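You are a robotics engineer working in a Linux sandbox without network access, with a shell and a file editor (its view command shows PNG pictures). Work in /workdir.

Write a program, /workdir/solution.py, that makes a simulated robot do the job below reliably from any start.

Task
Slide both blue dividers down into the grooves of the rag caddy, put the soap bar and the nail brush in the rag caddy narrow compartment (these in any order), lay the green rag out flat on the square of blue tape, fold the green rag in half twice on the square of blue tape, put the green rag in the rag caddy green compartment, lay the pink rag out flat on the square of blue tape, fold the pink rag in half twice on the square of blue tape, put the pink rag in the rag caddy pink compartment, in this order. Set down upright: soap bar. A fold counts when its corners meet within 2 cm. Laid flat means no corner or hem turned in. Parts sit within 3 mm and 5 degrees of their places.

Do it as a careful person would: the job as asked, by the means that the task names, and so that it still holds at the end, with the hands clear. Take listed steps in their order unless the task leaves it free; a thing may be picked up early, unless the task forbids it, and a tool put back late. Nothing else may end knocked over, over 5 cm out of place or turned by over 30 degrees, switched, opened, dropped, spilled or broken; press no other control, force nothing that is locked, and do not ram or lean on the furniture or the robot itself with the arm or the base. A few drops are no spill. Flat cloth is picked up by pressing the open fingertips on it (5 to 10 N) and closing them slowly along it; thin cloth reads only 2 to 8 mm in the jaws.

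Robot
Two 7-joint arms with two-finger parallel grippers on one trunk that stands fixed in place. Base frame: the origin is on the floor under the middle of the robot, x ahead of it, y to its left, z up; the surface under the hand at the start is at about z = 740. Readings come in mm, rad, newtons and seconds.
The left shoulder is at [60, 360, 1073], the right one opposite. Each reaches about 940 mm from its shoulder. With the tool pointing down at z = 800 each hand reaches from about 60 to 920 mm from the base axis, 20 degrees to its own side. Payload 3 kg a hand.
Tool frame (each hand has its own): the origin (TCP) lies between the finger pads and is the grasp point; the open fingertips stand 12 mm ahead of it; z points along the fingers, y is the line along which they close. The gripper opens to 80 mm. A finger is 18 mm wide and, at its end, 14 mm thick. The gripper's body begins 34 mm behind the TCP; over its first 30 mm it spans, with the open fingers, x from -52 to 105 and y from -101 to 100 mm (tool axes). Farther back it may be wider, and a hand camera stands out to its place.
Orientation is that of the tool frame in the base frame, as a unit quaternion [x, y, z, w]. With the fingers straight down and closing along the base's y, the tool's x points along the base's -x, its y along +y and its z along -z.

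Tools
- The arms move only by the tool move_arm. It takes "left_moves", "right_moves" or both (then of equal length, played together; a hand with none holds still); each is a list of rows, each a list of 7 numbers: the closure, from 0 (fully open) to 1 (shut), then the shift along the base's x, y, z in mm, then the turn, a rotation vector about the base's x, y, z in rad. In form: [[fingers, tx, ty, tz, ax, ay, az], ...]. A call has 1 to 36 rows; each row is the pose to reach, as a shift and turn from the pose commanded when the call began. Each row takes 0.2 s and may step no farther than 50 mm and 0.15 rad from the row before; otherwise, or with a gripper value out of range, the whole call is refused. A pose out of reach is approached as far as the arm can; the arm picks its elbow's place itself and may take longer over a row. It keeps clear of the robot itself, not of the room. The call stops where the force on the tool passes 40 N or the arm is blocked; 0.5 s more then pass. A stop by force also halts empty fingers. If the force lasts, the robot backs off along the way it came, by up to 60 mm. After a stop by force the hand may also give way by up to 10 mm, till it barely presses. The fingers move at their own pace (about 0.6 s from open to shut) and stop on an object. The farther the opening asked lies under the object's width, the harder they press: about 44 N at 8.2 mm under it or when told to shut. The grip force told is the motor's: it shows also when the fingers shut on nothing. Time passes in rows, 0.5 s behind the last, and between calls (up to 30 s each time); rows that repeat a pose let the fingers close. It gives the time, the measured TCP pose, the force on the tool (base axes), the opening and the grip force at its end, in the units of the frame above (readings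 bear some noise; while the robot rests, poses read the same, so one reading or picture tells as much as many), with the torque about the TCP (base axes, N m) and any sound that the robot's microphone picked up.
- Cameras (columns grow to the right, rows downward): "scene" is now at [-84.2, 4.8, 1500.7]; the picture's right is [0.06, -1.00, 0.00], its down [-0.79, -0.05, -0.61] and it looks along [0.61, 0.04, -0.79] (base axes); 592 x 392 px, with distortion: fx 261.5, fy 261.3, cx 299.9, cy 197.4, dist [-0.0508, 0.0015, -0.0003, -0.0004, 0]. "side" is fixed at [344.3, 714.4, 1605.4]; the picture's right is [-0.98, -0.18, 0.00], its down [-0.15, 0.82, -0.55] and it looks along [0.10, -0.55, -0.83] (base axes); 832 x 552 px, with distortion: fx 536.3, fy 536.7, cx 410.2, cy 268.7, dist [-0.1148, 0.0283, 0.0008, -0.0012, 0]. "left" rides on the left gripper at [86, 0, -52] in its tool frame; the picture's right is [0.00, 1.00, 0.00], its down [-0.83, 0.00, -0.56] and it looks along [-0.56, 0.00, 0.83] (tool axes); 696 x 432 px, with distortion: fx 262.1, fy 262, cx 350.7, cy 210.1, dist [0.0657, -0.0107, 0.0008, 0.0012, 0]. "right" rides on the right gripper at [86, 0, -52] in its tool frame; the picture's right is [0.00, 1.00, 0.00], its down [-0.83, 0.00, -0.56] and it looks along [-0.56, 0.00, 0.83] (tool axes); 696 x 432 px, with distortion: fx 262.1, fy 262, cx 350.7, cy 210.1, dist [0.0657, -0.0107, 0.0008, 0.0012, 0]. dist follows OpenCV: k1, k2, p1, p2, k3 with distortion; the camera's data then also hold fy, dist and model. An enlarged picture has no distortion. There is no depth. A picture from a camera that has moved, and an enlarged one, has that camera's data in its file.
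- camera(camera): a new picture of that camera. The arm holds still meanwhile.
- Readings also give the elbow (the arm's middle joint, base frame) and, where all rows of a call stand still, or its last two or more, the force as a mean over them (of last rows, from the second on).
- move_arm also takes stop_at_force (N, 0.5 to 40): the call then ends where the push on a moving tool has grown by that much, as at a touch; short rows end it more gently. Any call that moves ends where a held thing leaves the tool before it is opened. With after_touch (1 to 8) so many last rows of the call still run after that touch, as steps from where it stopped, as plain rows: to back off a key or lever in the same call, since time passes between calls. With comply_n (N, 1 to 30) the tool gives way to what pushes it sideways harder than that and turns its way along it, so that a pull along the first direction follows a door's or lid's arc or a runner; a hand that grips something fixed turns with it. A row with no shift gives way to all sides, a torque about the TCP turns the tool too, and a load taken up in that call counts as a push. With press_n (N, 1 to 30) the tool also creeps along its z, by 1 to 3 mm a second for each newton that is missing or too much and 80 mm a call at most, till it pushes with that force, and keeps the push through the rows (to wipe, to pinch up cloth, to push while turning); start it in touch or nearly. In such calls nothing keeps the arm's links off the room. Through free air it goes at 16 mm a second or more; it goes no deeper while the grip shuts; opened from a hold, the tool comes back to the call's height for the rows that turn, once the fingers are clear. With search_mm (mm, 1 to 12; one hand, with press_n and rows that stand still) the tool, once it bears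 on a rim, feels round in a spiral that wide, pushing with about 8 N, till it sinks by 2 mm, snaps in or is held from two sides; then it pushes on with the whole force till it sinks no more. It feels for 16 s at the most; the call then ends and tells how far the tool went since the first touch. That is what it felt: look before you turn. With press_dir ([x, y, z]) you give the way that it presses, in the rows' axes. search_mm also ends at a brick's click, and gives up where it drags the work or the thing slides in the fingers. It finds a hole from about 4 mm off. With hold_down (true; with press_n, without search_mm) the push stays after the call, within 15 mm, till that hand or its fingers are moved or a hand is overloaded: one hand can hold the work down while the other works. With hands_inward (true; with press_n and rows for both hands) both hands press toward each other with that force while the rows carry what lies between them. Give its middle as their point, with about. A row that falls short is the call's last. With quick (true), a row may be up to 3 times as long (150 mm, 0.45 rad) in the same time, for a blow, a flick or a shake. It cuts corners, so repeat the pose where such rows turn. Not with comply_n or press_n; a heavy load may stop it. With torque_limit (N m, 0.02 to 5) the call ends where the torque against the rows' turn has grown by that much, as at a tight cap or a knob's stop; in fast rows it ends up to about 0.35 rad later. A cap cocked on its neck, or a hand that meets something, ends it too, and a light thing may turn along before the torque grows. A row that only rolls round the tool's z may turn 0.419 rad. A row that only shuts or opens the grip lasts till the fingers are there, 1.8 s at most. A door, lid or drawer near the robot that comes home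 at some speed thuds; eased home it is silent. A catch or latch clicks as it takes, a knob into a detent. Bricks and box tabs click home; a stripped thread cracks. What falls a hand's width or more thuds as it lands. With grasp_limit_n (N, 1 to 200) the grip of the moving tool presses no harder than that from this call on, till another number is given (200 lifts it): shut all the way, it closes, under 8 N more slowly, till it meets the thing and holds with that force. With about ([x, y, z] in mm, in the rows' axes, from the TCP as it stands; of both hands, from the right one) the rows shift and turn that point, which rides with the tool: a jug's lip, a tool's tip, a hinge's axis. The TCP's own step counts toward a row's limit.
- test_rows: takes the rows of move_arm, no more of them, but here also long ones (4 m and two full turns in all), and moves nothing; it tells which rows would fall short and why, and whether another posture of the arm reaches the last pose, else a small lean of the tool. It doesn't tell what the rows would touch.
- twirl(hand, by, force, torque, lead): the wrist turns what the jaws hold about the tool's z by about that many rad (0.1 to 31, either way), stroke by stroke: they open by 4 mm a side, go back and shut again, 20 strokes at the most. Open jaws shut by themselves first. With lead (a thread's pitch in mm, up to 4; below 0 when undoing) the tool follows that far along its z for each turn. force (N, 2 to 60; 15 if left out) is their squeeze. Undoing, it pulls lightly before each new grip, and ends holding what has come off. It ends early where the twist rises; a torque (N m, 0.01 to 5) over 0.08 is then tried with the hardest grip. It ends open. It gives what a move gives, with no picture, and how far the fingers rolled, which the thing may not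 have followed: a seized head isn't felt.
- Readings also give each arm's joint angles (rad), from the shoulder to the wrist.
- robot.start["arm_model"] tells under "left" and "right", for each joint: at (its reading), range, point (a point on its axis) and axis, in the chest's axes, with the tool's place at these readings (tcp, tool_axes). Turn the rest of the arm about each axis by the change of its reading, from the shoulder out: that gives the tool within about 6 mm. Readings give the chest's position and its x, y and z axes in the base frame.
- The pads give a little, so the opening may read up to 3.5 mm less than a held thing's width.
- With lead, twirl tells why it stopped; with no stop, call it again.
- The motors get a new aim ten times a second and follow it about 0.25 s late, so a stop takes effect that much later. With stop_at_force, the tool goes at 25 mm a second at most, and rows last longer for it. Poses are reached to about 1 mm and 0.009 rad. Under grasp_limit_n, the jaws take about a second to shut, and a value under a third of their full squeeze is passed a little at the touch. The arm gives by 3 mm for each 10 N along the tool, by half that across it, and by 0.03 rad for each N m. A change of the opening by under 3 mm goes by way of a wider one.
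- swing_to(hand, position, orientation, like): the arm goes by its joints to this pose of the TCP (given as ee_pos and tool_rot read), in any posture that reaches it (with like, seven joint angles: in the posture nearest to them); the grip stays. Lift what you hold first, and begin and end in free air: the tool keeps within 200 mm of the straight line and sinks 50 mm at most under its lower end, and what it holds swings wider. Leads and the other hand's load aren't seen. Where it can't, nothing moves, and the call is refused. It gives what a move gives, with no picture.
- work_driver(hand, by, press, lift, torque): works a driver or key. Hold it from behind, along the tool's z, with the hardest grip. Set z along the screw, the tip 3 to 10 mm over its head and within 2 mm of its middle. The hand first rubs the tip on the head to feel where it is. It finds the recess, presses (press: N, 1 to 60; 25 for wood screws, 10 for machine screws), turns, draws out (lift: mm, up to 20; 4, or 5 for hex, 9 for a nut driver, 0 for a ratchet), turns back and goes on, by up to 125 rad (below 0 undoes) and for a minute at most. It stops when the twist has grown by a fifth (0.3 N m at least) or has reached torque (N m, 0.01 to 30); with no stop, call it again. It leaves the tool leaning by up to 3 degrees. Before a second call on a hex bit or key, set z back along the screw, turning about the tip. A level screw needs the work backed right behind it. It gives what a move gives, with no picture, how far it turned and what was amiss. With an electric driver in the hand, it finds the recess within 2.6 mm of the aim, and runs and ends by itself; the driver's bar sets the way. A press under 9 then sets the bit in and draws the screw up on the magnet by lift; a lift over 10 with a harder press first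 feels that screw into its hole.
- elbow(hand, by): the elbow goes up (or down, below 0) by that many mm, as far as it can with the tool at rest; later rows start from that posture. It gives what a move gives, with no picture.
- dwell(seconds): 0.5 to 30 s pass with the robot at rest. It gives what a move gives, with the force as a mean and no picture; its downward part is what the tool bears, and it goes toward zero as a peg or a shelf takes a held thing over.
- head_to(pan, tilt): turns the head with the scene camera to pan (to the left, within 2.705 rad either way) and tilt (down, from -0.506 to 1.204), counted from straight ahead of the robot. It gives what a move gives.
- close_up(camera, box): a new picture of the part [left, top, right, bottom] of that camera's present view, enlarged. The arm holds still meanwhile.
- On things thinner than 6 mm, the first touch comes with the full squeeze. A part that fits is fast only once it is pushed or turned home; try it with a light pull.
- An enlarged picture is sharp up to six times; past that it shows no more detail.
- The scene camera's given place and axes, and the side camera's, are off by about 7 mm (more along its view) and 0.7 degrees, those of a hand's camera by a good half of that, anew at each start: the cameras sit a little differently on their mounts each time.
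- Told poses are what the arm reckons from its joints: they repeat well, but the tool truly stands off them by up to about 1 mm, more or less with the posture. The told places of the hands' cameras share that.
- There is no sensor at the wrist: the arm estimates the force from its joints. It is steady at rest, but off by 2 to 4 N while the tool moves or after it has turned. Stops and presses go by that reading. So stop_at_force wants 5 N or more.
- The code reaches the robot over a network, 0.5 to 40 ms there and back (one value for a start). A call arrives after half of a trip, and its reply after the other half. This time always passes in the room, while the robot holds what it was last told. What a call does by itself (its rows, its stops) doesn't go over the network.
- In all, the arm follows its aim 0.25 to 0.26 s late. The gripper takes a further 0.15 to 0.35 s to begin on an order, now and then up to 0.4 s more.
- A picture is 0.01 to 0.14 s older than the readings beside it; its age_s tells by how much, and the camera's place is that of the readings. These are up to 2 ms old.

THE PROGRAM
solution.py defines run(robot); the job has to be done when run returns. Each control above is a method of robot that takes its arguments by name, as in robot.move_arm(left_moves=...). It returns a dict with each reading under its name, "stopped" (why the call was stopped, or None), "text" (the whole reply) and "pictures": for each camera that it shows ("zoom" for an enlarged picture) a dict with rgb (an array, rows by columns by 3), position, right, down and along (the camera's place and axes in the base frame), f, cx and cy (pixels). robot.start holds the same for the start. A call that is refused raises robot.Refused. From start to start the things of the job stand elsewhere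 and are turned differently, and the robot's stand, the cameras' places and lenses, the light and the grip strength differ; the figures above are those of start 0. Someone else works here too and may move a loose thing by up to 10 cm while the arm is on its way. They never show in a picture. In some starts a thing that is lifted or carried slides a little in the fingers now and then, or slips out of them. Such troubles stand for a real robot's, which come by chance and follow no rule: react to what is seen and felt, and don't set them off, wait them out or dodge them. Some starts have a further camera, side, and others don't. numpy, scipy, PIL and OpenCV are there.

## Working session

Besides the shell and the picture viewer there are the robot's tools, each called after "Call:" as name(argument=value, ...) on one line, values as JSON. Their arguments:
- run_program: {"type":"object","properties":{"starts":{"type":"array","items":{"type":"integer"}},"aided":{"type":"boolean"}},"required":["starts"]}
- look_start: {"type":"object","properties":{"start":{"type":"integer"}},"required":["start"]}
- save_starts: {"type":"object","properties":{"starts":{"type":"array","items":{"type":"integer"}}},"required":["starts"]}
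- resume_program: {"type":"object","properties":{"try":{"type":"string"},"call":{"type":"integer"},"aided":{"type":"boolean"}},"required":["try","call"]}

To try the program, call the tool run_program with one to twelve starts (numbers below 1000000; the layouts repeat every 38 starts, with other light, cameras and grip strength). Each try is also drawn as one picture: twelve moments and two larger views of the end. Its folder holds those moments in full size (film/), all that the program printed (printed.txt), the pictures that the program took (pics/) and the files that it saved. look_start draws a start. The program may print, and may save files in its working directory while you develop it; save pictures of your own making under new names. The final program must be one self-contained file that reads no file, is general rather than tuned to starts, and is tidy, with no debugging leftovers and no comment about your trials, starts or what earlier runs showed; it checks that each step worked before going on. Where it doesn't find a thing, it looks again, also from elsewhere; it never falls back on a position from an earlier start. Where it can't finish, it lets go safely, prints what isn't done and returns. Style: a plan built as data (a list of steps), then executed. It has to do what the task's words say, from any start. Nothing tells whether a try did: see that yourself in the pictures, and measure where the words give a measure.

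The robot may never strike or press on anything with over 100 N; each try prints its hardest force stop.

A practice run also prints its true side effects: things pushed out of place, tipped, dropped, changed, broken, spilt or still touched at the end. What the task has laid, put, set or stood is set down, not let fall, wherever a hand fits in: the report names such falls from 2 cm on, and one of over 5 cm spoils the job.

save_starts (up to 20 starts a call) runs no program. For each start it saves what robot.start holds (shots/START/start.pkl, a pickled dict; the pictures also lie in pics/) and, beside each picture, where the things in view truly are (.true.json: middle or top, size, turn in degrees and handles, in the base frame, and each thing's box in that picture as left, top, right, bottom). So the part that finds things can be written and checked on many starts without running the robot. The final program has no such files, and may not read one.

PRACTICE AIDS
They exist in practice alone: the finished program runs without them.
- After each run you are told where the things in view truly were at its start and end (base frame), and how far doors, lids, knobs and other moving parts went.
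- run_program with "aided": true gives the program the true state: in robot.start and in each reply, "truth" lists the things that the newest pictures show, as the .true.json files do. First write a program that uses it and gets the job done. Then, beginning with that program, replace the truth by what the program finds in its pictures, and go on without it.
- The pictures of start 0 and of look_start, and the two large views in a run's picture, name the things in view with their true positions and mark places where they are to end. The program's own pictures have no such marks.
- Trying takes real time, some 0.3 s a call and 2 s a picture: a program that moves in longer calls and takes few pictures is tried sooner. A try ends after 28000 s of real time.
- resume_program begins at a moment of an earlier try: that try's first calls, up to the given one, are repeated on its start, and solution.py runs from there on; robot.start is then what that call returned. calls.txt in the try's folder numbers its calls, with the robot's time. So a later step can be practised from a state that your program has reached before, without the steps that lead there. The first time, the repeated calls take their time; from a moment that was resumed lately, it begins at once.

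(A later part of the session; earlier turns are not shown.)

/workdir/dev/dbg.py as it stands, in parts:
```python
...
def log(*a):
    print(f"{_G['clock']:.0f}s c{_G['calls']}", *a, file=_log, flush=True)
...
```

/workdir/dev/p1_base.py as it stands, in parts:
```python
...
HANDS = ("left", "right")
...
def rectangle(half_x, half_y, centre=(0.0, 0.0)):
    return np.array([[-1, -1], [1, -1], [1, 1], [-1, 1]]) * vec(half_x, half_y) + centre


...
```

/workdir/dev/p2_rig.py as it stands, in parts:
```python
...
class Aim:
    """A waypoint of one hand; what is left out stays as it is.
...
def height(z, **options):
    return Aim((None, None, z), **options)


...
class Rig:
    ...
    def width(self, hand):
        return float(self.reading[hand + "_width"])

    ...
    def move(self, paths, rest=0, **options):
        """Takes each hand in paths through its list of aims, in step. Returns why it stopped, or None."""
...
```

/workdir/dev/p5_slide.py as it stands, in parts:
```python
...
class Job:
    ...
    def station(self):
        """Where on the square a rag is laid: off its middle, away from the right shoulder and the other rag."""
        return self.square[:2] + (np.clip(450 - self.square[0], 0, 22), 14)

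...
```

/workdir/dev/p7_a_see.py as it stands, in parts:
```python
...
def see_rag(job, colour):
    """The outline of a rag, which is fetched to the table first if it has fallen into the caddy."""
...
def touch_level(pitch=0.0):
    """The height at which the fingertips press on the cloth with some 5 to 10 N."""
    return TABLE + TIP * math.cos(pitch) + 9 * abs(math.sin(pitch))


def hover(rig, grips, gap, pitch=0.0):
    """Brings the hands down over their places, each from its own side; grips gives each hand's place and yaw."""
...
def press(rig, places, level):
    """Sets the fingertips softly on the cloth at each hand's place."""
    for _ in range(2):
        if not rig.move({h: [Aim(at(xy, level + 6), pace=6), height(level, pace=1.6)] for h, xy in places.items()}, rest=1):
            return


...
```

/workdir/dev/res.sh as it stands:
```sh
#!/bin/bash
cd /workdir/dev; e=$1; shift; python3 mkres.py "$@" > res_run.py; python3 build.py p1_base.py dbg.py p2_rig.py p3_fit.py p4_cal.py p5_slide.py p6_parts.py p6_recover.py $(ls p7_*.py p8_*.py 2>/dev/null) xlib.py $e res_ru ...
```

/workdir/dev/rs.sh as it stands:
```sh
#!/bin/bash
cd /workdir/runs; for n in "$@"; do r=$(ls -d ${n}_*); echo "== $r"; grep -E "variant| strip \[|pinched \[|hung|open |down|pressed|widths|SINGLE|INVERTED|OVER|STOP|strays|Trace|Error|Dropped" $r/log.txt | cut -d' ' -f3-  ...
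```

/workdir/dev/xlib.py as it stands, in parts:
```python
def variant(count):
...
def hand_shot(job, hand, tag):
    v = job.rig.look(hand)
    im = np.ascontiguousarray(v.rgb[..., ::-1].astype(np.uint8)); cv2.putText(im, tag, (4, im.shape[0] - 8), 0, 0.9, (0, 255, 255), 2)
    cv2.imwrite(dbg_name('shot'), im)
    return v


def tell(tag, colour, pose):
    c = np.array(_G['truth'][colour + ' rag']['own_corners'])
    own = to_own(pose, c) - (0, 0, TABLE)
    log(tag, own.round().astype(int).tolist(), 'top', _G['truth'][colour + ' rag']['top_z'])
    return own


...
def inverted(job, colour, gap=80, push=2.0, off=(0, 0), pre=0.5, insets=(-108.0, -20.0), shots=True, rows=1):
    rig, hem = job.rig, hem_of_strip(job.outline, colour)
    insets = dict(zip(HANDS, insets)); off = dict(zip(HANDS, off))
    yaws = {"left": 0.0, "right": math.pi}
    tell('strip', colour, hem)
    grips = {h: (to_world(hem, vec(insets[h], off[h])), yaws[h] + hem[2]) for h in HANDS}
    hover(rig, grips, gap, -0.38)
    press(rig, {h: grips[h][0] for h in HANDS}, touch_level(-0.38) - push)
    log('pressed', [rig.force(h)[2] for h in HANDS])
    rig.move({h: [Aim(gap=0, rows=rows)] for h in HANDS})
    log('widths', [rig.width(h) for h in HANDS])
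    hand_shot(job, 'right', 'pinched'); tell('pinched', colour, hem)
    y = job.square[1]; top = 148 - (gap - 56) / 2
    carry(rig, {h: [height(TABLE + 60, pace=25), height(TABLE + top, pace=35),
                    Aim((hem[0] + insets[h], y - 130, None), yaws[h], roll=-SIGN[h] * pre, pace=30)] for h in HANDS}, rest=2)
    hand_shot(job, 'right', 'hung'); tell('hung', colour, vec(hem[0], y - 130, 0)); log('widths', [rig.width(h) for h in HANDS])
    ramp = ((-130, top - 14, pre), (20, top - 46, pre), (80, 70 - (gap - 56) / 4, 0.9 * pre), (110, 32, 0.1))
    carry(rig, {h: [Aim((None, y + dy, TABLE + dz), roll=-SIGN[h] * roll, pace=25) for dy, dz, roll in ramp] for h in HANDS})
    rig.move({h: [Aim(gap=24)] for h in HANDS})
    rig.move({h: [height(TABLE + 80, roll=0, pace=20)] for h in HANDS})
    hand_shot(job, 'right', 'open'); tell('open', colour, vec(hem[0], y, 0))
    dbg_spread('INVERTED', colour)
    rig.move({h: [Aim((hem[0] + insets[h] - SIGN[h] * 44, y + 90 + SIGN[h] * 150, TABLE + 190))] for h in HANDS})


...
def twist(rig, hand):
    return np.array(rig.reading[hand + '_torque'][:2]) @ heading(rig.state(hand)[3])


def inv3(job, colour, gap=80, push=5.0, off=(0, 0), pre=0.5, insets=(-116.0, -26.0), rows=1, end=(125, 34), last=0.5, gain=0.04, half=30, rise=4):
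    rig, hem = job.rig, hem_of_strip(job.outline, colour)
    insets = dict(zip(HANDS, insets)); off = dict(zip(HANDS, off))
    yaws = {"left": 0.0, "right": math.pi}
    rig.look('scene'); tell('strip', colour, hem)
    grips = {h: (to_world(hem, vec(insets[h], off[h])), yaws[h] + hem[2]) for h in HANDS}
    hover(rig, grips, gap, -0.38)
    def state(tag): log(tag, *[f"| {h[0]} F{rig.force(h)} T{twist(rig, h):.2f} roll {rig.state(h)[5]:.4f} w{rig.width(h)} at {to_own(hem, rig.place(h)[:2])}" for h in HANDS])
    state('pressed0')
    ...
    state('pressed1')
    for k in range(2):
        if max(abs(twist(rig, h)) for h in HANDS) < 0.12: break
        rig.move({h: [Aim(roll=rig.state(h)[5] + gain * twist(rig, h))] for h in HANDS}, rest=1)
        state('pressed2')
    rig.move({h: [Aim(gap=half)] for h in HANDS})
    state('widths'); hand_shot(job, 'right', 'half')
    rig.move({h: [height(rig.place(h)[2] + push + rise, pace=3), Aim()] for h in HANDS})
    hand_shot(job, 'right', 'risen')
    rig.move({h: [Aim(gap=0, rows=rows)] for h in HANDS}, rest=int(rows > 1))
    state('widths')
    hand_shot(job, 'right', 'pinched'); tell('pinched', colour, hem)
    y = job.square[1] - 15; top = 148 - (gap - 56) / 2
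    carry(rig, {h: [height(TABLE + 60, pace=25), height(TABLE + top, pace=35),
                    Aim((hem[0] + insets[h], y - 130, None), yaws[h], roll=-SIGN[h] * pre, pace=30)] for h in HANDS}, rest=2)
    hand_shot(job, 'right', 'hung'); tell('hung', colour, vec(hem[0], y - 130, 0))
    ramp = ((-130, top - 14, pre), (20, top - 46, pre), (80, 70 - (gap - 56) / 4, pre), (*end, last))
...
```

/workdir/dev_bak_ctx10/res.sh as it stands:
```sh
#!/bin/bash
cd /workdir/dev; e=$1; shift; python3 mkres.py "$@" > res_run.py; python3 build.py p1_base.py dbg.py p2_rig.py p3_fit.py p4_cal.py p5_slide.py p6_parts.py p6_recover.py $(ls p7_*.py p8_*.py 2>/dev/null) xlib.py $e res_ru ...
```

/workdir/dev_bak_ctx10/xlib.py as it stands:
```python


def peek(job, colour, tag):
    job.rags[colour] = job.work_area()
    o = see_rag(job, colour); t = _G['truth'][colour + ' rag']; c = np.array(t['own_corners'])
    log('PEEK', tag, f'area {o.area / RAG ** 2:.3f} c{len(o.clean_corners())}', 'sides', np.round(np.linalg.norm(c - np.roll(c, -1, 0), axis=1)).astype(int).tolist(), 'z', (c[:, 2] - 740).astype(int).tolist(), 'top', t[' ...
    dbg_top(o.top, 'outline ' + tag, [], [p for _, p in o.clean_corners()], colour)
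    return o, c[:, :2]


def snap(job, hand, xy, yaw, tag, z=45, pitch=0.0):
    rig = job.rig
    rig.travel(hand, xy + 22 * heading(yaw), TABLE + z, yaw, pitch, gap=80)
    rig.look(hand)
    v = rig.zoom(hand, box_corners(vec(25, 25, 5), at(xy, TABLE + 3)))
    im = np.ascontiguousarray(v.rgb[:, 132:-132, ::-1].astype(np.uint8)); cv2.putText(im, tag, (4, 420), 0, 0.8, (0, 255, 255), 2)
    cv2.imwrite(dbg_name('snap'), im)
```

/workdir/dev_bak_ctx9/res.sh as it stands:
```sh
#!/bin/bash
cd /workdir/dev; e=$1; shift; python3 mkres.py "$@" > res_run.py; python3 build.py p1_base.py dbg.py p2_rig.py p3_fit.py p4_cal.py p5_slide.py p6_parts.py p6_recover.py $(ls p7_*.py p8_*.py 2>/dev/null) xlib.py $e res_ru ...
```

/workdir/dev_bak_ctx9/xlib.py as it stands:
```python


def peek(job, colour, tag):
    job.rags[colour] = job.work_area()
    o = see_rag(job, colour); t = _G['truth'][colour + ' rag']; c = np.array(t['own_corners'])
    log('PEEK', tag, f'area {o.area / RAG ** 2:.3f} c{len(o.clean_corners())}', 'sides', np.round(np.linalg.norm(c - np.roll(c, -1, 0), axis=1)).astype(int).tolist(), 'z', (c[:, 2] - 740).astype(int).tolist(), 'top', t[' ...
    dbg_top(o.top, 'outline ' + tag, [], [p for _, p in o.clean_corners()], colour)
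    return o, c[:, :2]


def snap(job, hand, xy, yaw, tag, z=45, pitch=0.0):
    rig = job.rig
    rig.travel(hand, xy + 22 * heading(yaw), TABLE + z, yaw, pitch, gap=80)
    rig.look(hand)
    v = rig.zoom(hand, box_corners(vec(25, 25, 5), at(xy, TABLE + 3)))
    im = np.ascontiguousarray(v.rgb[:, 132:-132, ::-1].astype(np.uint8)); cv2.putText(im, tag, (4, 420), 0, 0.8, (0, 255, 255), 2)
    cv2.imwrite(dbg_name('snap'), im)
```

Call:
resume_program(try="045_start2", call=174, aided=true)

```text
start 2: the program ran to its end; ended at 366 s after 19 calls; force stops 0; side effects: none; picture: runs/080_start2/film.png
truly, at the start (base frame, mm): rag caddy middle [420.0, 228.0, 760.0], turned 179.0 degrees; divider middle [660.0, -221.0, 769.0], turned 40.0 degrees; divider middle [631.0, -188.0, 769.0], turned 40.0 degrees; soap bar middle [747.0, -119.0, 764.0], turned 130.0 degrees; rag caddy narrow compartment top [417.0, 54.0, 746.0], turned 179.0 degrees; nail brush middle [796.0, -77.0, 764.0], turned 130.0 degrees; green rag middle [353.0, -435.0, 758.0], its own corners [[291.0, -530.0, 741.0], [336.0, -447.0, 741.0], [355.0, -308.0, 741.0], [341.0, -489.0, 771.0]], 27% lying open; square of blue tape top [440.0, -140.0, 740.0], turned -90.0 degrees; rag caddy green compartment top [422.0, 337.0, 746.0], turned 179.0 degrees; pink rag middle [575.0, -434.0, 759.0], its own corners [[623.0, -445.0, 741.0], [584.0, -342.0, 750.0], [528.0, -341.0, 741.0], [549.0, -554.0, 741.0]], 34% lying open; rag caddy pink compartment top [419.0, 163.0, 746.0], turned 179.0 degrees; divider board middle [695.0, -163.0, 750.0], turned 40.0 degrees
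truly, at the end (base frame, mm): rag caddy middle [459.0, 327.0, 760.0], turned 179.0 degrees; divider middle [799.0, -360.0, 769.0], turned 41.0 degrees; divider middle [771.0, -327.0, 769.0], turned 41.0 degrees; soap bar middle [887.0, -258.0, 764.0], turned 131.0 degrees; rag caddy narrow compartment top [457.0, 154.0, 746.0], turned 179.0 degrees; nail brush middle [935.0, -216.0, 764.0], turned 131.0 degrees; green rag middle [431.0, -68.0, 746.0], its own corners [[480.0, -144.0, 741.0], [471.0, -150.0, 741.0], [486.0, -127.0, 742.0], [495.0, -128.0, 750.0]], 28% lying open; square of blue tape top [440.0, -140.0, 740.0], turned -90.0 degrees; rag caddy green compartment top [460.0, 436.0, 746.0], turned 179.0 degrees; pink rag middle [575.0, -434.0, 759.0], its own corners [[623.0, -445.0, 741.0], [584.0, -342.0, 750.0], [528.0, -341.0, 741.0], [549.0, -554.0, 741.0]], 34% lying open; rag caddy pink compartment top [458.0, 263.0, 746.0], turned 179.0 degrees
```

Call:
resume_program(try="045_start2", call=174, aided=true)

```text
start 2: the program ran to its end; ended at 366 s after 19 calls; force stops 0; side effects: none; picture: runs/081_start2/film.png
truly, at the start (base frame, mm): rag caddy middle [420.0, 228.0, 760.0], turned 179.0 degrees; divider middle [660.0, -221.0, 769.0], turned 40.0 degrees; divider middle [631.0, -188.0, 769.0], turned 40.0 degrees; soap bar middle [747.0, -119.0, 764.0], turned 130.0 degrees; rag caddy narrow compartment top [417.0, 54.0, 746.0], turned 179.0 degrees; nail brush middle [796.0, -77.0, 764.0], turned 130.0 degrees; green rag middle [353.0, -435.0, 758.0], its own corners [[291.0, -530.0, 741.0], [336.0, -447.0, 741.0], [355.0, -308.0, 741.0], [341.0, -489.0, 771.0]], 27% lying open; square of blue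 tape top [440.0, -140.0, 740.0], turned -90.0 degrees; rag caddy green compartment top [422.0, 337.0, 746.0], turned 179.0 degrees; pink rag middle [575.0, -434.0, 759.0], its own corners [[623.0, -445.0, 741.0], [584.0, -342.0, 750.0], [528.0, -341.0, 741.0], [549.0, -554.0, 741.0]], 34% lying open; rag caddy pink compartment top [419.0, 163.0, 746.0], turned 179.0 degrees; divider board middle [695.0, -163.0, 750.0], turned 40.0 degrees
truly, at the end (base frame, mm): rag caddy middle [459.0, 327.0, 760.0], turned 179.0 degrees; divider middle [799.0, -360.0, 769.0], turned 41.0 degrees; divider middle [771.0, -327.0, 769.0], turned 41.0 degrees; soap bar middle [887.0, -258.0, 764.0], turned 131.0 degrees; rag caddy narrow compartment top [457.0, 154.0, 746.0], turned 179.0 degrees; nail brush middle [935.0, -216.0, 764.0], turned 131.0 degrees; green rag middle [434.0, -70.0, 745.0], its own corners [[495.0, -140.0, 741.0], [483.0, -146.0, 741.0], [491.0, -129.0, 744.0], [499.0, -125.0, 751.0]], 27% lying open; square of blue tape top [440.0, -140.0, 740.0], turned -90.0 degrees; rag caddy green compartment top [460.0, 436.0, 746.0], turned 179.0 degrees; pink rag middle [575.0, -434.0, 759.0], its own corners [[623.0, -445.0, 741.0], [584.0, -342.0, 750.0], [528.0, -341.0, 741.0], [549.0, -554.0, 741.0]], 34% lying open; rag caddy pink compartment top [458.0, 263.0, 746.0], turned 179.0 degrees
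```

```bash
cd /workdir/dev; ./rs.sh 080 081 | grep -v pressed; cat > t_z.py <<'E'
import glob,cv2,numpy as np,re,sys
n=int(sys.argv[1]); rows=[]
for r in sys.argv[2:]:
    fs=sorted(glob.glob(f'/workdir/runs/{r}_start*/d*_shot.jpg'),key=lambda f:int(re.search(r'/d(\d+)_',f)[1]))[:n]
    rows.append(np.hstack([cv2.resize(np.ascontiguousarray(cv2.imread(f)[::-1,::-1][20:250,230:470]),None,fx=1.5,fy=1.5,interpolation=cv2.INTER_CUBIC) for f in fs]))
cv2.imwrite('/tmp/m.png',np.vstack(rows))
E
python3 t_z.py 4 080 081
```

```text
== 080_start2
variant {'off': (-3,-3),'rise': 4}
strip [[-1,131,8],[-7,131,5],[-12,-131,1],[-5,-132,8]] top 761.0
widths | l F[-0.4  3.  15.8] T-0.21 roll -0.0061 w29.1 at [-114.8   -4.2] | r F[ 1.4  0.1 15.2] T0.06 roll 0.0061 w29.3 at [-24.1  -1.1]
widths | l F[ 0.6 -0.3  2.6] T-0.36 roll -0.0108 w3.6 at [-115.6   -3.3] | r F[ 0.6 -0.5 -1.6] T0.25 roll 0.0202 w4.8 at [-25.8  -2.8]
pinched [[-16,117,8],[-23,115,6],[-12,-95,1],[-4,-97,9]] top 772.0
hung [[-20,12,3],[-29,9,4],[-20,-21,29],[-11,-28,34]] top 888.0
open [[-24,10,1],[-33,4,1],[-18,27,2],[-9,26,10]] top 773.0
INVERTED green spread 33.8 [[480,-144,741],[471,-150,741],[486,-127,742],[495,-128,750]] top 773.0 open 0.28
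== 081_start2
variant {'off': (-3,-3),'rise': 10,'half': 24}
strip [[-1,131,8],[-7,131,5],[-12,-131,1],[-5,-132,8]] top 761.0
widths | l F[ 0.4  2.3 13.4] T-0.17 roll -0.0104 w22.8 at [-115.1   -3.9] | r F[ 2.2  0.8 14.9] T0.06 roll 0.0101 w23.2 at [-24.2  -1.1]
widths | l F[1.7 0.9 1.9] T-0.47 roll -0.0104 w3.4 at [-115.1   -3.1] | r F[ 0.3 -1.9 -2.3] T0.18 roll 0.0179 w10.8 at [-25.9  -3. ]
pinched [[-5,105,8],[-12,105,5],[-15,-99,1],[-6,-98,9]] top 777.0
hung [[-5,-5,8],[-20,-6,6],[-14,-22,28],[-7,-29,35]] top 887.0
open [[-9,14,1],[-21,8,1],[-13,25,4],[-5,29,11]] top 768.0
INVERTED green spread 28.2 [[495,-140,741],[483,-146,741],[491,-129,744],[499,-125,751]] top 768.0 open 0.27
```

View /tmp/m.png

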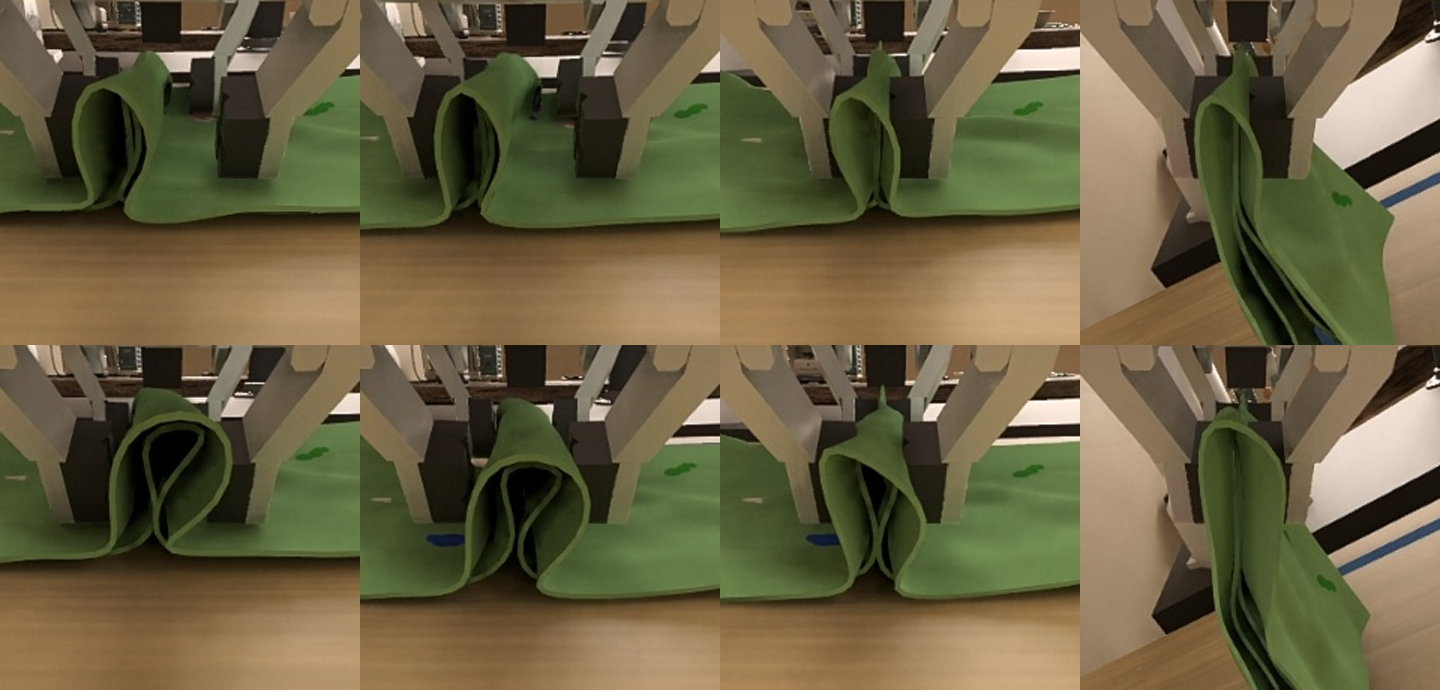

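```bash
cd /workdir/dev; sed -i "s/    hand_shot(job, 'right', 'risen')//" xlib.py; cat > x2.py <<'E'

def exp(job, tag):
    colour = 'green'
    options = [dict(gap=62, half=24), dict(gap=52, half=20), dict(gap=58, half=20, off=(2, 2))][variant(3)]
    log('variant', options)
    job.rags[colour] = rectangle(90, 150, job.station()); job.outline = see_rag(job, colour)
    inv3(job, colour, push=3.5, rise=3, insets=(-114.0, -24.0), **options)
E
echo 0 > counter; ./res.sh x2.py 045:2:174
```

```text
3058 lines
```

Call:
resume_program(try="045_start2", call=174, aided=true)

```text
start 2: the program ran to its end; ended at 365 s after 17 calls; force stops 0; side effects: none; picture: runs/082_start2/film.png
truly, at the start (base frame, mm): rag caddy middle [420.0, 228.0, 760.0], turned 179.0 degrees; divider middle [660.0, -221.0, 769.0], turned 40.0 degrees; divider middle [631.0, -188.0, 769.0], turned 40.0 degrees; soap bar middle [747.0, -119.0, 764.0], turned 130.0 degrees; rag caddy narrow compartment top [417.0, 54.0, 746.0], turned 179.0 degrees; nail brush middle [796.0, -77.0, 764.0], turned 130.0 degrees; green rag middle [353.0, -435.0, 758.0], its own corners [[291.0, -530.0, 741.0], [336.0, -447.0, 741.0], [355.0, -308.0, 741.0], [341.0, -489.0, 771.0]], 27% lying open; square of blue tape top [440.0, -140.0, 740.0], turned -90.0 degrees; rag caddy green compartment top [422.0, 337.0, 746.0], turned 179.0 degrees; pink rag middle [575.0, -434.0, 759.0], its own corners [[623.0, -445.0, 741.0], [584.0, -342.0, 750.0], [528.0, -341.0, 741.0], [549.0, -554.0, 741.0]], 34% lying open; rag caddy pink compartment top [419.0, 163.0, 746.0], turned 179.0 degrees; divider board middle [695.0, -163.0, 750.0], turned 40.0 degrees
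truly, at the end (base frame, mm): rag caddy middle [459.0, 327.0, 760.0], turned 179.0 degrees; divider middle [799.0, -360.0, 769.0], turned 41.0 degrees; divider middle [771.0, -327.0, 769.0], turned 41.0 degrees; soap bar middle [887.0, -258.0, 764.0], turned 131.0 degrees; rag caddy narrow compartment top [457.0, 154.0, 746.0], turned 179.0 degrees; nail brush middle [935.0, -216.0, 764.0], turned 131.0 degrees; green rag middle [433.0, -76.0, 746.0], its own corners [[499.0, -135.0, 741.0], [479.0, -154.0, 741.0], [490.0, -137.0, 743.0], [495.0, -142.0, 752.0]], 27% lying open; square of blue tape top [440.0, -140.0, 740.0], turned -90.0 degrees; rag caddy green compartment top [460.0, 436.0, 746.0], turned 179.0 degrees; pink rag middle [575.0, -434.0, 759.0], its own corners [[623.0, -445.0, 741.0], [584.0, -342.0, 750.0], [528.0, -341.0, 741.0], [549.0, -554.0, 741.0]], 34% lying open; rag caddy pink compartment top [458.0, 263.0, 746.0], turned 179.0 degrees
```

Call:
resume_program(try="045_start2", call=174, aided=true)

```text
start 2: the program ran to its end; ended at 368 s after 17 calls; force stops 0; side effects: none; picture: runs/083_start2/film.png
truly, at the start (base frame, mm): rag caddy middle [420.0, 228.0, 760.0], turned 179.0 degrees; divider middle [660.0, -221.0, 769.0], turned 40.0 degrees; divider middle [631.0, -188.0, 769.0], turned 40.0 degrees; soap bar middle [747.0, -119.0, 764.0], turned 130.0 degrees; rag caddy narrow compartment top [417.0, 54.0, 746.0], turned 179.0 degrees; nail brush middle [796.0, -77.0, 764.0], turned 130.0 degrees; green rag middle [353.0, -435.0, 758.0], its own corners [[291.0, -530.0, 741.0], [336.0, -447.0, 741.0], [355.0, -308.0, 741.0], [341.0, -489.0, 771.0]], 27% lying open; square of blue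 tape top [440.0, -140.0, 740.0], turned -90.0 degrees; rag caddy green compartment top [422.0, 337.0, 746.0], turned 179.0 degrees; pink rag middle [575.0, -434.0, 759.0], its own corners [[623.0, -445.0, 741.0], [584.0, -342.0, 750.0], [528.0, -341.0, 741.0], [549.0, -554.0, 741.0]], 34% lying open; rag caddy pink compartment top [419.0, 163.0, 746.0], turned 179.0 degrees; divider board middle [695.0, -163.0, 750.0], turned 40.0 degrees
truly, at the end (base frame, mm): rag caddy middle [459.0, 327.0, 760.0], turned 179.0 degrees; divider middle [799.0, -360.0, 769.0], turned 41.0 degrees; divider middle [771.0, -327.0, 769.0], turned 41.0 degrees; soap bar middle [887.0, -258.0, 764.0], turned 131.0 degrees; rag caddy narrow compartment top [457.0, 154.0, 746.0], turned 179.0 degrees; nail brush middle [935.0, -216.0, 764.0], turned 131.0 degrees; green rag middle [434.0, -79.0, 747.0], its own corners [[527.0, -107.0, 741.0], [479.0, -152.0, 741.0], [480.0, -156.0, 742.0], [489.0, -150.0, 750.0]], 28% lying open; square of blue tape top [440.0, -140.0, 740.0], turned -90.0 degrees; rag caddy green compartment top [460.0, 436.0, 746.0], turned 179.0 degrees; pink rag middle [575.0, -434.0, 759.0], its own corners [[623.0, -445.0, 741.0], [584.0, -342.0, 750.0], [528.0, -341.0, 741.0], [549.0, -554.0, 741.0]], 34% lying open; rag caddy pink compartment top [458.0, 263.0, 746.0], turned 179.0 degrees
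```

Call:
resume_program(try="045_start2", call=174, aided=true)

```text
start 2: the program ran to its end; ended at 369 s after 17 calls; force stops 0; side effects: none; picture: runs/084_start2/film.png
truly, at the start (base frame, mm): rag caddy middle [420.0, 228.0, 760.0], turned 179.0 degrees; divider middle [660.0, -221.0, 769.0], turned 40.0 degrees; divider middle [631.0, -188.0, 769.0], turned 40.0 degrees; soap bar middle [747.0, -119.0, 764.0], turned 130.0 degrees; rag caddy narrow compartment top [417.0, 54.0, 746.0], turned 179.0 degrees; nail brush middle [796.0, -77.0, 764.0], turned 130.0 degrees; green rag middle [353.0, -435.0, 758.0], its own corners [[291.0, -530.0, 741.0], [336.0, -447.0, 741.0], [355.0, -308.0, 741.0], [341.0, -489.0, 771.0]], 27% lying open; square of blue tape top [440.0, -140.0, 740.0], turned -90.0 degrees; rag caddy green compartment top [422.0, 337.0, 746.0], turned 179.0 degrees; pink rag middle [575.0, -434.0, 759.0], its own corners [[623.0, -445.0, 741.0], [584.0, -342.0, 750.0], [528.0, -341.0, 741.0], [549.0, -554.0, 741.0]], 34% lying open; rag caddy pink compartment top [419.0, 163.0, 746.0], turned 179.0 degrees; divider board middle [695.0, -163.0, 750.0], turned 40.0 degrees
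truly, at the end (base frame, mm): rag caddy middle [459.0, 327.0, 760.0], turned 179.0 degrees; divider middle [799.0, -360.0, 769.0], turned 41.0 degrees; divider middle [771.0, -327.0, 769.0], turned 41.0 degrees; soap bar middle [887.0, -258.0, 764.0], turned 131.0 degrees; rag caddy narrow compartment top [457.0, 154.0, 746.0], turned 179.0 degrees; nail brush middle [935.0, -216.0, 764.0], turned 131.0 degrees; green rag middle [431.0, -70.0, 746.0], its own corners [[496.0, -132.0, 741.0], [475.0, -151.0, 741.0], [477.0, -138.0, 745.0], [486.0, -140.0, 752.0]], 27% lying open; square of blue tape top [440.0, -140.0, 740.0], turned -90.0 degrees; rag caddy green compartment top [460.0, 436.0, 746.0], turned 179.0 degrees; pink rag middle [575.0, -434.0, 759.0], its own corners [[623.0, -445.0, 741.0], [584.0, -342.0, 750.0], [528.0, -341.0, 741.0], [549.0, -554.0, 741.0]], 34% lying open; rag caddy pink compartment top [458.0, 263.0, 746.0], turned 179.0 degrees
```

```bash
cd /workdir/dev; ./rs.sh 082 083 084 | grep -v "pressed\|strip"; python3 t_z.py 3 082 083 084
```

```text
== 082_start2
variant {'gap': 62,'half': 24}
widths | l F[-1.6  2.7 14.7] T-0.27 roll -0.0081 w23.2 at [-112.8   -1.1] | r F[ 0.5  1.4 13.2] T0.18 roll 0.0054 w24.3 at [-22.    1.5]
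widths | l F[2.1 0.3 3.9] T-0.36 roll -0.0163 w3.2 at [-113.1    0.5] | r F[ 0.7 -1.5  1.9] T0.20 roll 0.0096 w11.0 at [-23.4  -0.3]
pinched [[-3,108,8],[-9,108,6],[-13,-108,1],[-6,-109,9]] top 768.0
hung [[-2,-7,23],[-25,-9,9],[-19,-28,27],[-10,-36,30]] top 893.0
open [[-5,19,1],[-25,0,1],[-14,17,3],[-9,12,12]] top 765.0
INVERTED green spread 27.6 [[499,-135,741],[479,-154,741],[490,-137,743],[495,-142,752]] top 765.0 open 0.27
== 083_start2
variant {'gap': 52,'half': 20}
widths | l F[ 2.3  4.4 14.2] T-0.45 roll -0.0108 w19.4 at [-113.7   -1.1] | r F[-1.4  0.8 13.4] T0.32 roll 0.0153 w19.9 at [-22.    1.5]
widths | l F[ 0.9 -0.7  1.4] T-0.31 roll -0.0088 w3.2 at [-114.1   -0.4] | r F[ 1.1 -1.5  0.2] T0.15 roll 0.0199 w4.6 at [-23.8   0.1]
pinched [[10,104,6],[-2,112,6],[-17,-117,1],[-13,-116,9]] top 767.0
hung [[19,16,45],[-17,-7,16],[-24,-22,14],[-16,-27,25]] top 893.0
open [[23,47,1],[-25,2,1],[-24,-2,2],[-15,4,10]] top 777.0
INVERTED green spread 67.9 [[527,-107,741],[479,-152,741],[480,-156,742],[489,-150,750]] top 777.0 open 0.28
== 084_start2
variant {'gap': 58,'half': 20,'off': (2,2)}
widths | l F[ 2.5  4.6 13.4] T-0.40 roll -0.0108 w19.9 at [-112.7    1.8] | r F[ 1.4  2.5 11.9] T0.36 roll 0.0087 w20.1 at [-22.    3.7]
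widths | l F[ 1.5 -2.   4.1] T-0.32 roll -0.0148 w3.8 at [-113.7    1.8] | r F[ 0.8 -1.6  2.9] T0.23 roll 0.0132 w4.0 at [-23.6   2.5]
pinched [[-4,111,7],[-14,113,6],[-23,-104,1],[-16,-105,9]] top 770.0
hung [[-8,-18,26],[-27,-15,14],[-27,-27,28],[-18,-33,32]] top 895.0
open [[-8,22,1],[-29,3,1],[-27,16,5],[-18,14,12]] top 769.0
INVERTED green spread 28.3 [[496,-132,741],[475,-151,741],[477,-138,745],[486,-140,752]] top 769.0 open 0.27
```

View /tmp/m.png

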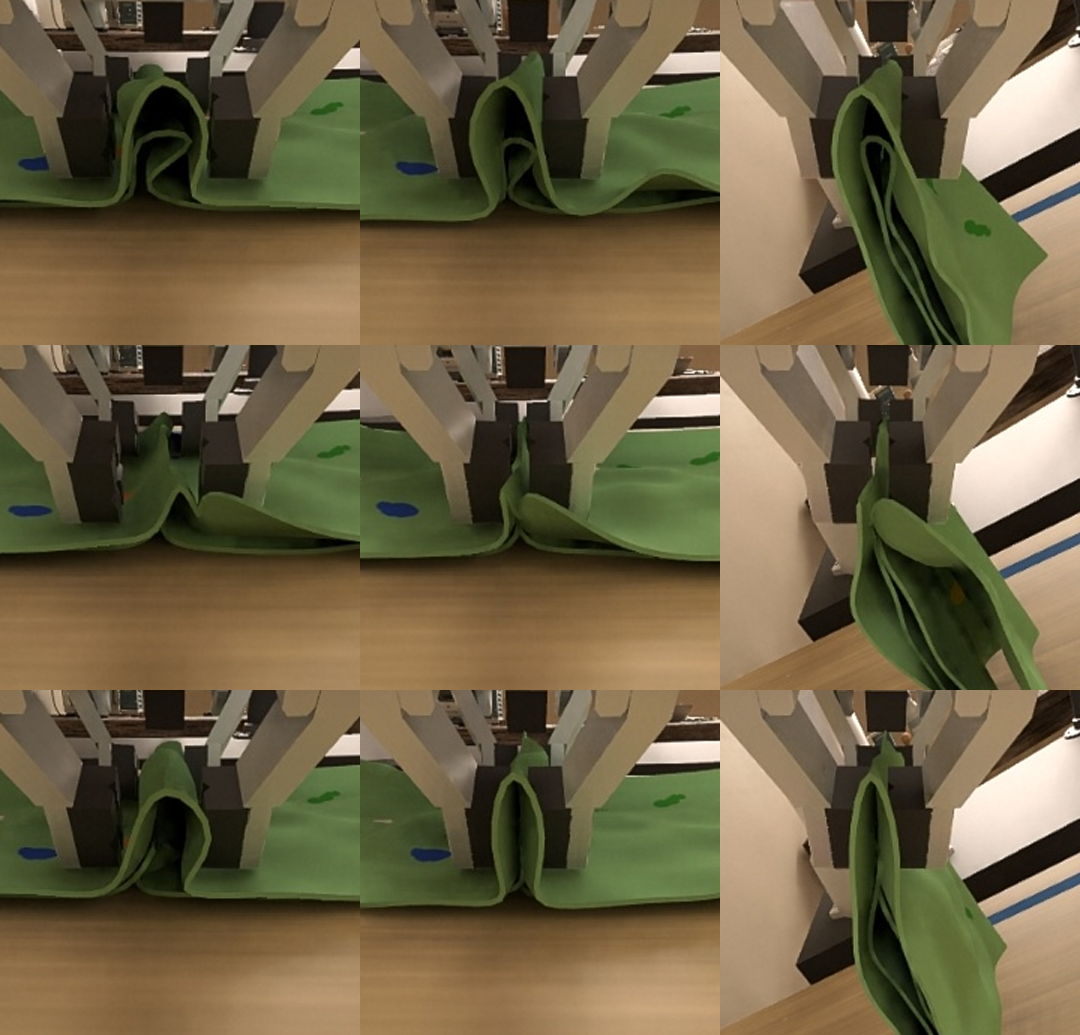

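```bash
cd /workdir/dev; python3 - <<'E'
s=open('xlib.py').read()
s=s.replace("gain=0.04, half=30, rise=4):","gain=0.04, half=30, rise=4, seed=None):")
s=s.replace("""    hover(rig, grips, gap, -0.38)
    def state(tag)""","""    hover(rig, grips, seed[0] if seed else gap, -0.38)
    if seed:
        press(rig, {h: grips[h][0] for h in HANDS}, touch_level(-0.38) - seed[2])
        rig.move({h: [Aim(roll=rig.state(h)[5] + gain * twist(rig, h))] for h in HANDS}, rest=1)
        rig.move({h: [Aim(gap=seed[1])] for h in HANDS}); log('widths seed', [rig.width(h) for h in HANDS])
        hand_shot(job, 'right', 'seed')
        rig.move({h: [Aim(gap=seed[0])] for h in HANDS})
        rig.move({h: [height(touch_level(-0.38) + 14, pace=8), Aim(gap=gap)] for h in HANDS}, rest=2)
        hand_shot(job, 'right', 'seeded'); tell('open seeded', colour, hem)
    def state(tag)""")
open('xlib.py','w').write(s)
E
cat > x2.py <<'E'

def exp(job, tag):
    colour = 'green'
    options = [dict(seed=(32, 0, 2.5)), dict(seed=(44, 0, 3.5))][variant(2)]
    log('variant', options)
    job.rags[colour] = rectangle(90, 150, job.station()); job.outline = see_rag(job, colour)
    inv3(job, colour, push=3.5, rise=3, insets=(-114.0, -24.0), half=28, **options)
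E
echo 0 > counter; ./res.sh x2.py 045:2:174
```

```text
3066 lines
```

Call:
resume_program(try="045_start2", call=174, aided=true)

```text
start 2: the program ran to its end; ended at 381 s after 23 calls; force stops 0; side effects: none; picture: runs/085_start2/film.png
truly, at the start (base frame, mm): rag caddy middle [420.0, 228.0, 760.0], turned 179.0 degrees; divider middle [660.0, -221.0, 769.0], turned 40.0 degrees; divider middle [631.0, -188.0, 769.0], turned 40.0 degrees; soap bar middle [747.0, -119.0, 764.0], turned 130.0 degrees; rag caddy narrow compartment top [417.0, 54.0, 746.0], turned 179.0 degrees; nail brush middle [796.0, -77.0, 764.0], turned 130.0 degrees; green rag middle [353.0, -435.0, 758.0], its own corners [[291.0, -530.0, 741.0], [336.0, -447.0, 741.0], [355.0, -308.0, 741.0], [341.0, -489.0, 771.0]], 27% lying open; square of blue tape top [440.0, -140.0, 740.0], turned -90.0 degrees; rag caddy green compartment top [422.0, 337.0, 746.0], turned 179.0 degrees; pink rag middle [575.0, -434.0, 759.0], its own corners [[623.0, -445.0, 741.0], [584.0, -342.0, 750.0], [528.0, -341.0, 741.0], [549.0, -554.0, 741.0]], 34% lying open; rag caddy pink compartment top [419.0, 163.0, 746.0], turned 179.0 degrees; divider board middle [695.0, -163.0, 750.0], turned 40.0 degrees
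truly, at the end (base frame, mm): rag caddy middle [459.0, 327.0, 760.0], turned 179.0 degrees; divider middle [799.0, -360.0, 769.0], turned 41.0 degrees; divider middle [771.0, -327.0, 769.0], turned 41.0 degrees; soap bar middle [887.0, -258.0, 764.0], turned 131.0 degrees; rag caddy narrow compartment top [457.0, 154.0, 746.0], turned 179.0 degrees; nail brush middle [935.0, -216.0, 764.0], turned 131.0 degrees; green rag middle [437.0, -62.0, 745.0], its own corners [[505.0, -117.0, 741.0], [497.0, -124.0, 741.0], [496.0, -129.0, 743.0], [504.0, -123.0, 752.0]], 26% lying open; square of blue tape top [440.0, -140.0, 740.0], turned -90.0 degrees; rag caddy green compartment top [460.0, 436.0, 746.0], turned 179.0 degrees; pink rag middle [575.0, -434.0, 759.0], its own corners [[623.0, -445.0, 741.0], [584.0, -342.0, 750.0], [528.0, -341.0, 741.0], [549.0, -554.0, 741.0]], 34% lying open; rag caddy pink compartment top [458.0, 263.0, 746.0], turned 179.0 degrees
```

Call:
resume_program(try="045_start2", call=174, aided=true)

```text
start 2: the program ran to its end; ended at 383 s after 24 calls; force stops 0; side effects: none; picture: runs/086_start2/film.png
truly, at the start (base frame, mm): rag caddy middle [420.0, 228.0, 760.0], turned 179.0 degrees; divider middle [660.0, -221.0, 769.0], turned 40.0 degrees; divider middle [631.0, -188.0, 769.0], turned 40.0 degrees; soap bar middle [747.0, -119.0, 764.0], turned 130.0 degrees; rag caddy narrow compartment top [417.0, 54.0, 746.0], turned 179.0 degrees; nail brush middle [796.0, -77.0, 764.0], turned 130.0 degrees; green rag middle [353.0, -435.0, 758.0], its own corners [[291.0, -530.0, 741.0], [336.0, -447.0, 741.0], [355.0, -308.0, 741.0], [341.0, -489.0, 771.0]], 27% lying open; square of blue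 tape top [440.0, -140.0, 740.0], turned -90.0 degrees; rag caddy green compartment top [422.0, 337.0, 746.0], turned 179.0 degrees; pink rag middle [575.0, -434.0, 759.0], its own corners [[623.0, -445.0, 741.0], [584.0, -342.0, 750.0], [528.0, -341.0, 741.0], [549.0, -554.0, 741.0]], 34% lying open; rag caddy pink compartment top [419.0, 163.0, 746.0], turned 179.0 degrees; divider board middle [695.0, -163.0, 750.0], turned 40.0 degrees
truly, at the end (base frame, mm): rag caddy middle [459.0, 327.0, 760.0], turned 179.0 degrees; divider middle [799.0, -360.0, 769.0], turned 41.0 degrees; divider middle [771.0, -327.0, 769.0], turned 41.0 degrees; soap bar middle [887.0, -258.0, 764.0], turned 131.0 degrees; rag caddy narrow compartment top [457.0, 154.0, 746.0], turned 179.0 degrees; nail brush middle [935.0, -216.0, 764.0], turned 131.0 degrees; green rag middle [437.0, -68.0, 745.0], its own corners [[502.0, -132.0, 741.0], [482.0, -139.0, 741.0], [485.0, -142.0, 743.0], [509.0, -125.0, 747.0]], 28% lying open; square of blue tape top [440.0, -140.0, 740.0], turned -90.0 degrees; rag caddy green compartment top [460.0, 436.0, 746.0], turned 179.0 degrees; pink rag middle [575.0, -434.0, 759.0], its own corners [[623.0, -445.0, 741.0], [584.0, -342.0, 750.0], [528.0, -341.0, 741.0], [549.0, -554.0, 741.0]], 34% lying open; rag caddy pink compartment top [458.0, 263.0, 746.0], turned 179.0 degrees
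```

```bash
cd /workdir/dev; ./rs.sh 085 086 | grep -v "pressed\|strip"; sed -i 's/fx=1.5,fy=1.5/fx=1.2,fy=1.2/' t_z.py; python3 t_z.py 5 085 086
```

```text
== 085_start2
variant {'seed': (32,0,2.5)}
widths seed [2.1,5.1]
open seeded [[-3,133,8],[-9,133,6],[-12,-129,1],[-6,-128,7]] top 763.0
widths | l F[ 0.2  3.1 14.7] T-0.11 roll -0.0061 w26.8 at [-113.7   -0.9] | r F[ 1.5  2.1 12.8] T0.21 roll 0.0091 w26.4 at [-22.    1.7]
widths | l F[1.4 0.  1.2] T-0.34 roll -0.0097 w3.4 at [-114.     0.1] | r F[ 1.2 -0.6  5.1] T0.34 roll 0.0148 w8.6 at [-23.5  -0. ]
pinched [[-1,94,8],[-7,95,6],[-6,-95,1],[-1,-94,8]] top 779.0
hung [[-3,-2,26],[-12,-5,25],[-15,-23,23],[-7,-30,31]] top 895.0
open [[1,37,1],[-7,30,1],[-8,25,3],[0,31,12]] top 769.0
INVERTED green spread 15.1 [[505,-117,741],[497,-124,741],[496,-129,743],[504,-123,752]] top 769.0 open 0.26
== 086_start2
variant {'seed': (44,0,3.5)}
widths seed [7.0,8.2]
open seeded [[12,120,2],[-9,135,7],[-7,-124,1],[5,-119,7]] top 766.0
widths | l F[ 5.5  1.3 13.4] T0.01 roll -0.0121 w26.4 at [-112.7   -0.7] | r F[ 0.1  0.3 12.6] T0.19 roll -0.0009 w26.4 at [-22.7   1.1]
widths | l F[0.4 1.8 1.2] T-0.49 roll -0.0171 w7.4 at [-113.6   -0.6] | r F[ 1.4 -0.3  2.5] T0.27 roll 0.0007 w6.5 at [-24.4  -0.2]
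pinched [[16,80,3],[-6,100,7],[-12,-101,1],[4,-92,7]] top 772.0
hung [[1,-13,17],[-17,-12,13],[-19,-24,15],[3,-30,36]] top 887.0
open [[-2,22,1],[-22,15,1],[-19,12,3],[5,29,7]] top 772.0
INVERTED green spread 31.0 [[502,-132,741],[482,-139,741],[485,-142,743],[509,-125,747]] top 772.0 open 0.28
```

View /tmp/m.png

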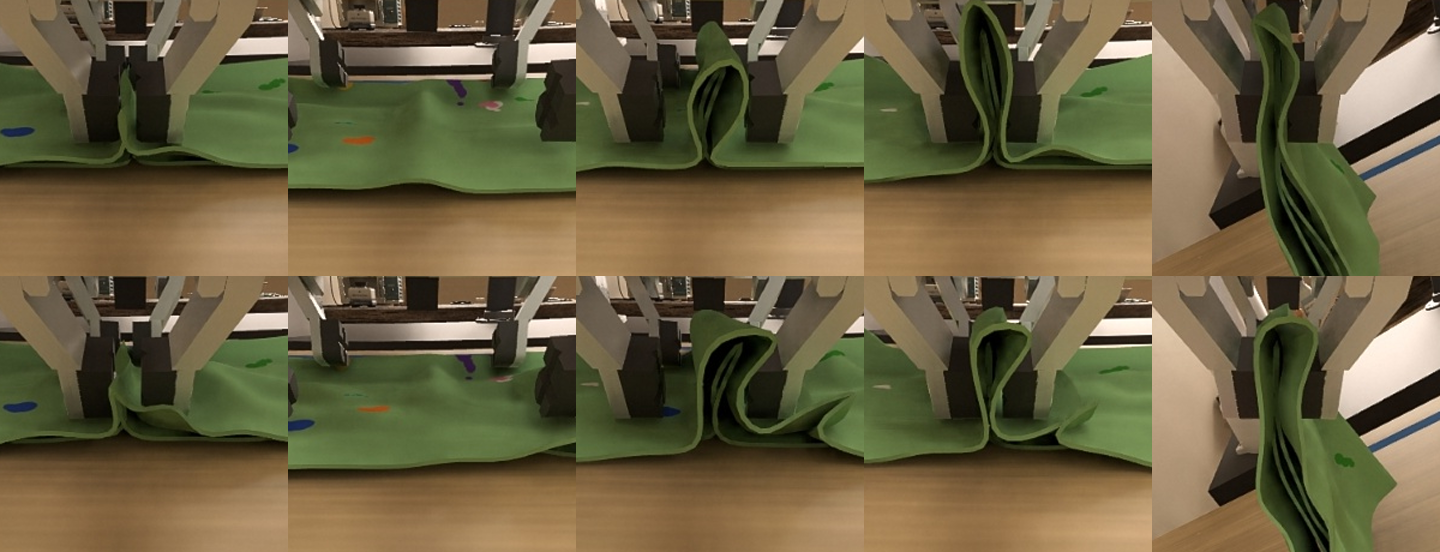

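```bash
cd /workdir/dev; sed -i "s/        hand_shot(job, 'right', 'seed')//; s/hand_shot(job, 'right', 'seeded'); tell/rig.look('right'); tell/" xlib.py; cat > x2.py <<'E'

def exp(job, tag):
    colour = 'green'
    options = [dict(seed=(30, 0, 2.5), off=(-3, -3)), dict(seed=(30, 0, 2.5), off=(3, 3)), dict(seed=(30, 9, 2.5), off=(-3, -3))][variant(3)]
    log('variant', options)
    job.rags[colour] = rectangle(90, 150, job.station()); job.outline = see_rag(job, colour)
    inv3(job, colour, push=3.5, rise=3, insets=(-114.0, -24.0), half=28, **options)
E
echo 0 > counter; ./res.sh x2.py 045:2:174
```

```text
3066 lines
```

Call:
resume_program(try="045_start2", call=174, aided=true)

```text
start 2: the program ran to its end; ended at 382 s after 22 calls; force stops 0; side effects: none; picture: runs/087_start2/film.png
truly, at the start (base frame, mm): rag caddy middle [420.0, 228.0, 760.0], turned 179.0 degrees; divider middle [660.0, -221.0, 769.0], turned 40.0 degrees; divider middle [631.0, -188.0, 769.0], turned 40.0 degrees; soap bar middle [747.0, -119.0, 764.0], turned 130.0 degrees; rag caddy narrow compartment top [417.0, 54.0, 746.0], turned 179.0 degrees; nail brush middle [796.0, -77.0, 764.0], turned 130.0 degrees; green rag middle [353.0, -435.0, 758.0], its own corners [[291.0, -530.0, 741.0], [336.0, -447.0, 741.0], [355.0, -308.0, 741.0], [341.0, -489.0, 771.0]], 27% lying open; square of blue tape top [440.0, -140.0, 740.0], turned -90.0 degrees; rag caddy green compartment top [422.0, 337.0, 746.0], turned 179.0 degrees; pink rag middle [575.0, -434.0, 759.0], its own corners [[623.0, -445.0, 741.0], [584.0, -342.0, 750.0], [528.0, -341.0, 741.0], [549.0, -554.0, 741.0]], 34% lying open; rag caddy pink compartment top [419.0, 163.0, 746.0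], turned 179.0 degrees; divider board middle [695.0, -163.0, 750.0], turned 40.0 degrees
truly, at the end (base frame, mm): rag caddy middle [459.0, 327.0, 760.0], turned 179.0 degrees; divider middle [799.0, -360.0, 769.0], turned 41.0 degrees; divider middle [771.0, -327.0, 769.0], turned 41.0 degrees; soap bar middle [887.0, -258.0, 764.0], turned 131.0 degrees; rag caddy narrow compartment top [457.0, 154.0, 746.0], turned 179.0 degrees; nail brush middle [935.0, -216.0, 764.0], turned 131.0 degrees; green rag middle [433.0, -67.0, 745.0], its own corners [[494.0, -133.0, 741.0], [488.0, -137.0, 741.0], [481.0, -138.0, 746.0], [499.0, -124.0, 749.0]], 27% lying open; square of blue tape top [440.0, -140.0, 740.0], turned -90.0 degrees; rag caddy green compartment top [460.0, 436.0, 746.0], turned 179.0 degrees; pink rag middle [575.0, -434.0, 759.0], its own corners [[623.0, -445.0, 741.0], [584.0, -342.0, 750.0], [528.0, -341.0, 741.0], [549.0, -554.0, 741.0]], 34% lying open; rag caddy pink compartment top [458.0, 263.0, 746.0], turned 179.0 degrees
```

Call:
resume_program(try="045_start2", call=174, aided=true)

```text
start 2: the program ran to its end; ended at 388 s after 26 calls; force stops 0; side effects: none; picture: runs/088_start2/film.png
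truly, at the start (base frame, mm): rag caddy middle [420.0, 228.0, 760.0], turned 179.0 degrees; divider middle [660.0, -221.0, 769.0], turned 40.0 degrees; divider middle [631.0, -188.0, 769.0], turned 40.0 degrees; soap bar middle [747.0, -119.0, 764.0], turned 130.0 degrees; rag caddy narrow compartment top [417.0, 54.0, 746.0], turned 179.0 degrees; nail brush middle [796.0, -77.0, 764.0], turned 130.0 degrees; green rag middle [353.0, -435.0, 758.0], its own corners [[291.0, -530.0, 741.0], [336.0, -447.0, 741.0], [355.0, -308.0, 741.0], [341.0, -489.0, 771.0]], 27% lying open; square of blue tape top [440.0, -140.0, 740.0], turned -90.0 degrees; rag caddy green compartment top [422.0, 337.0, 746.0], turned 179.0 degrees; pink rag middle [575.0, -434.0, 759.0], its own corners [[623.0, -445.0, 741.0], [584.0, -342.0, 750.0], [528.0, -341.0, 741.0], [549.0, -554.0, 741.0]], 34% lying open; rag caddy pink compartment top [419.0, 163.0, 746.0], turned 179.0 degrees; divider board middle [695.0, -163.0, 750.0], turned 40.0 degrees
truly, at the end (base frame, mm): rag caddy middle [459.0, 327.0, 760.0], turned 179.0 degrees; divider middle [799.0, -360.0, 769.0], turned 41.0 degrees; divider middle [771.0, -327.0, 769.0], turned 41.0 degrees; soap bar middle [887.0, -258.0, 764.0], turned 131.0 degrees; rag caddy narrow compartment top [457.0, 154.0, 746.0], turned 179.0 degrees; nail brush middle [935.0, -216.0, 764.0], turned 131.0 degrees; green rag middle [427.0, -59.0, 747.0], its own corners [[510.0, -96.0, 741.0], [473.0, -131.0, 741.0], [465.0, -139.0, 741.0], [475.0, -135.0, 750.0]], 28% lying open; square of blue tape top [440.0, -140.0, 740.0], turned -90.0 degrees; rag caddy green compartment top [460.0, 436.0, 746.0], turned 179.0 degrees; pink rag middle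 [575.0, -434.0, 759.0], its own corners [[623.0, -445.0, 741.0], [584.0, -342.0, 750.0], [528.0, -341.0, 741.0], [549.0, -554.0, 741.0]], 34% lying open; rag caddy pink compartment top [458.0, 263.0, 746.0], turned 179.0 degrees
```

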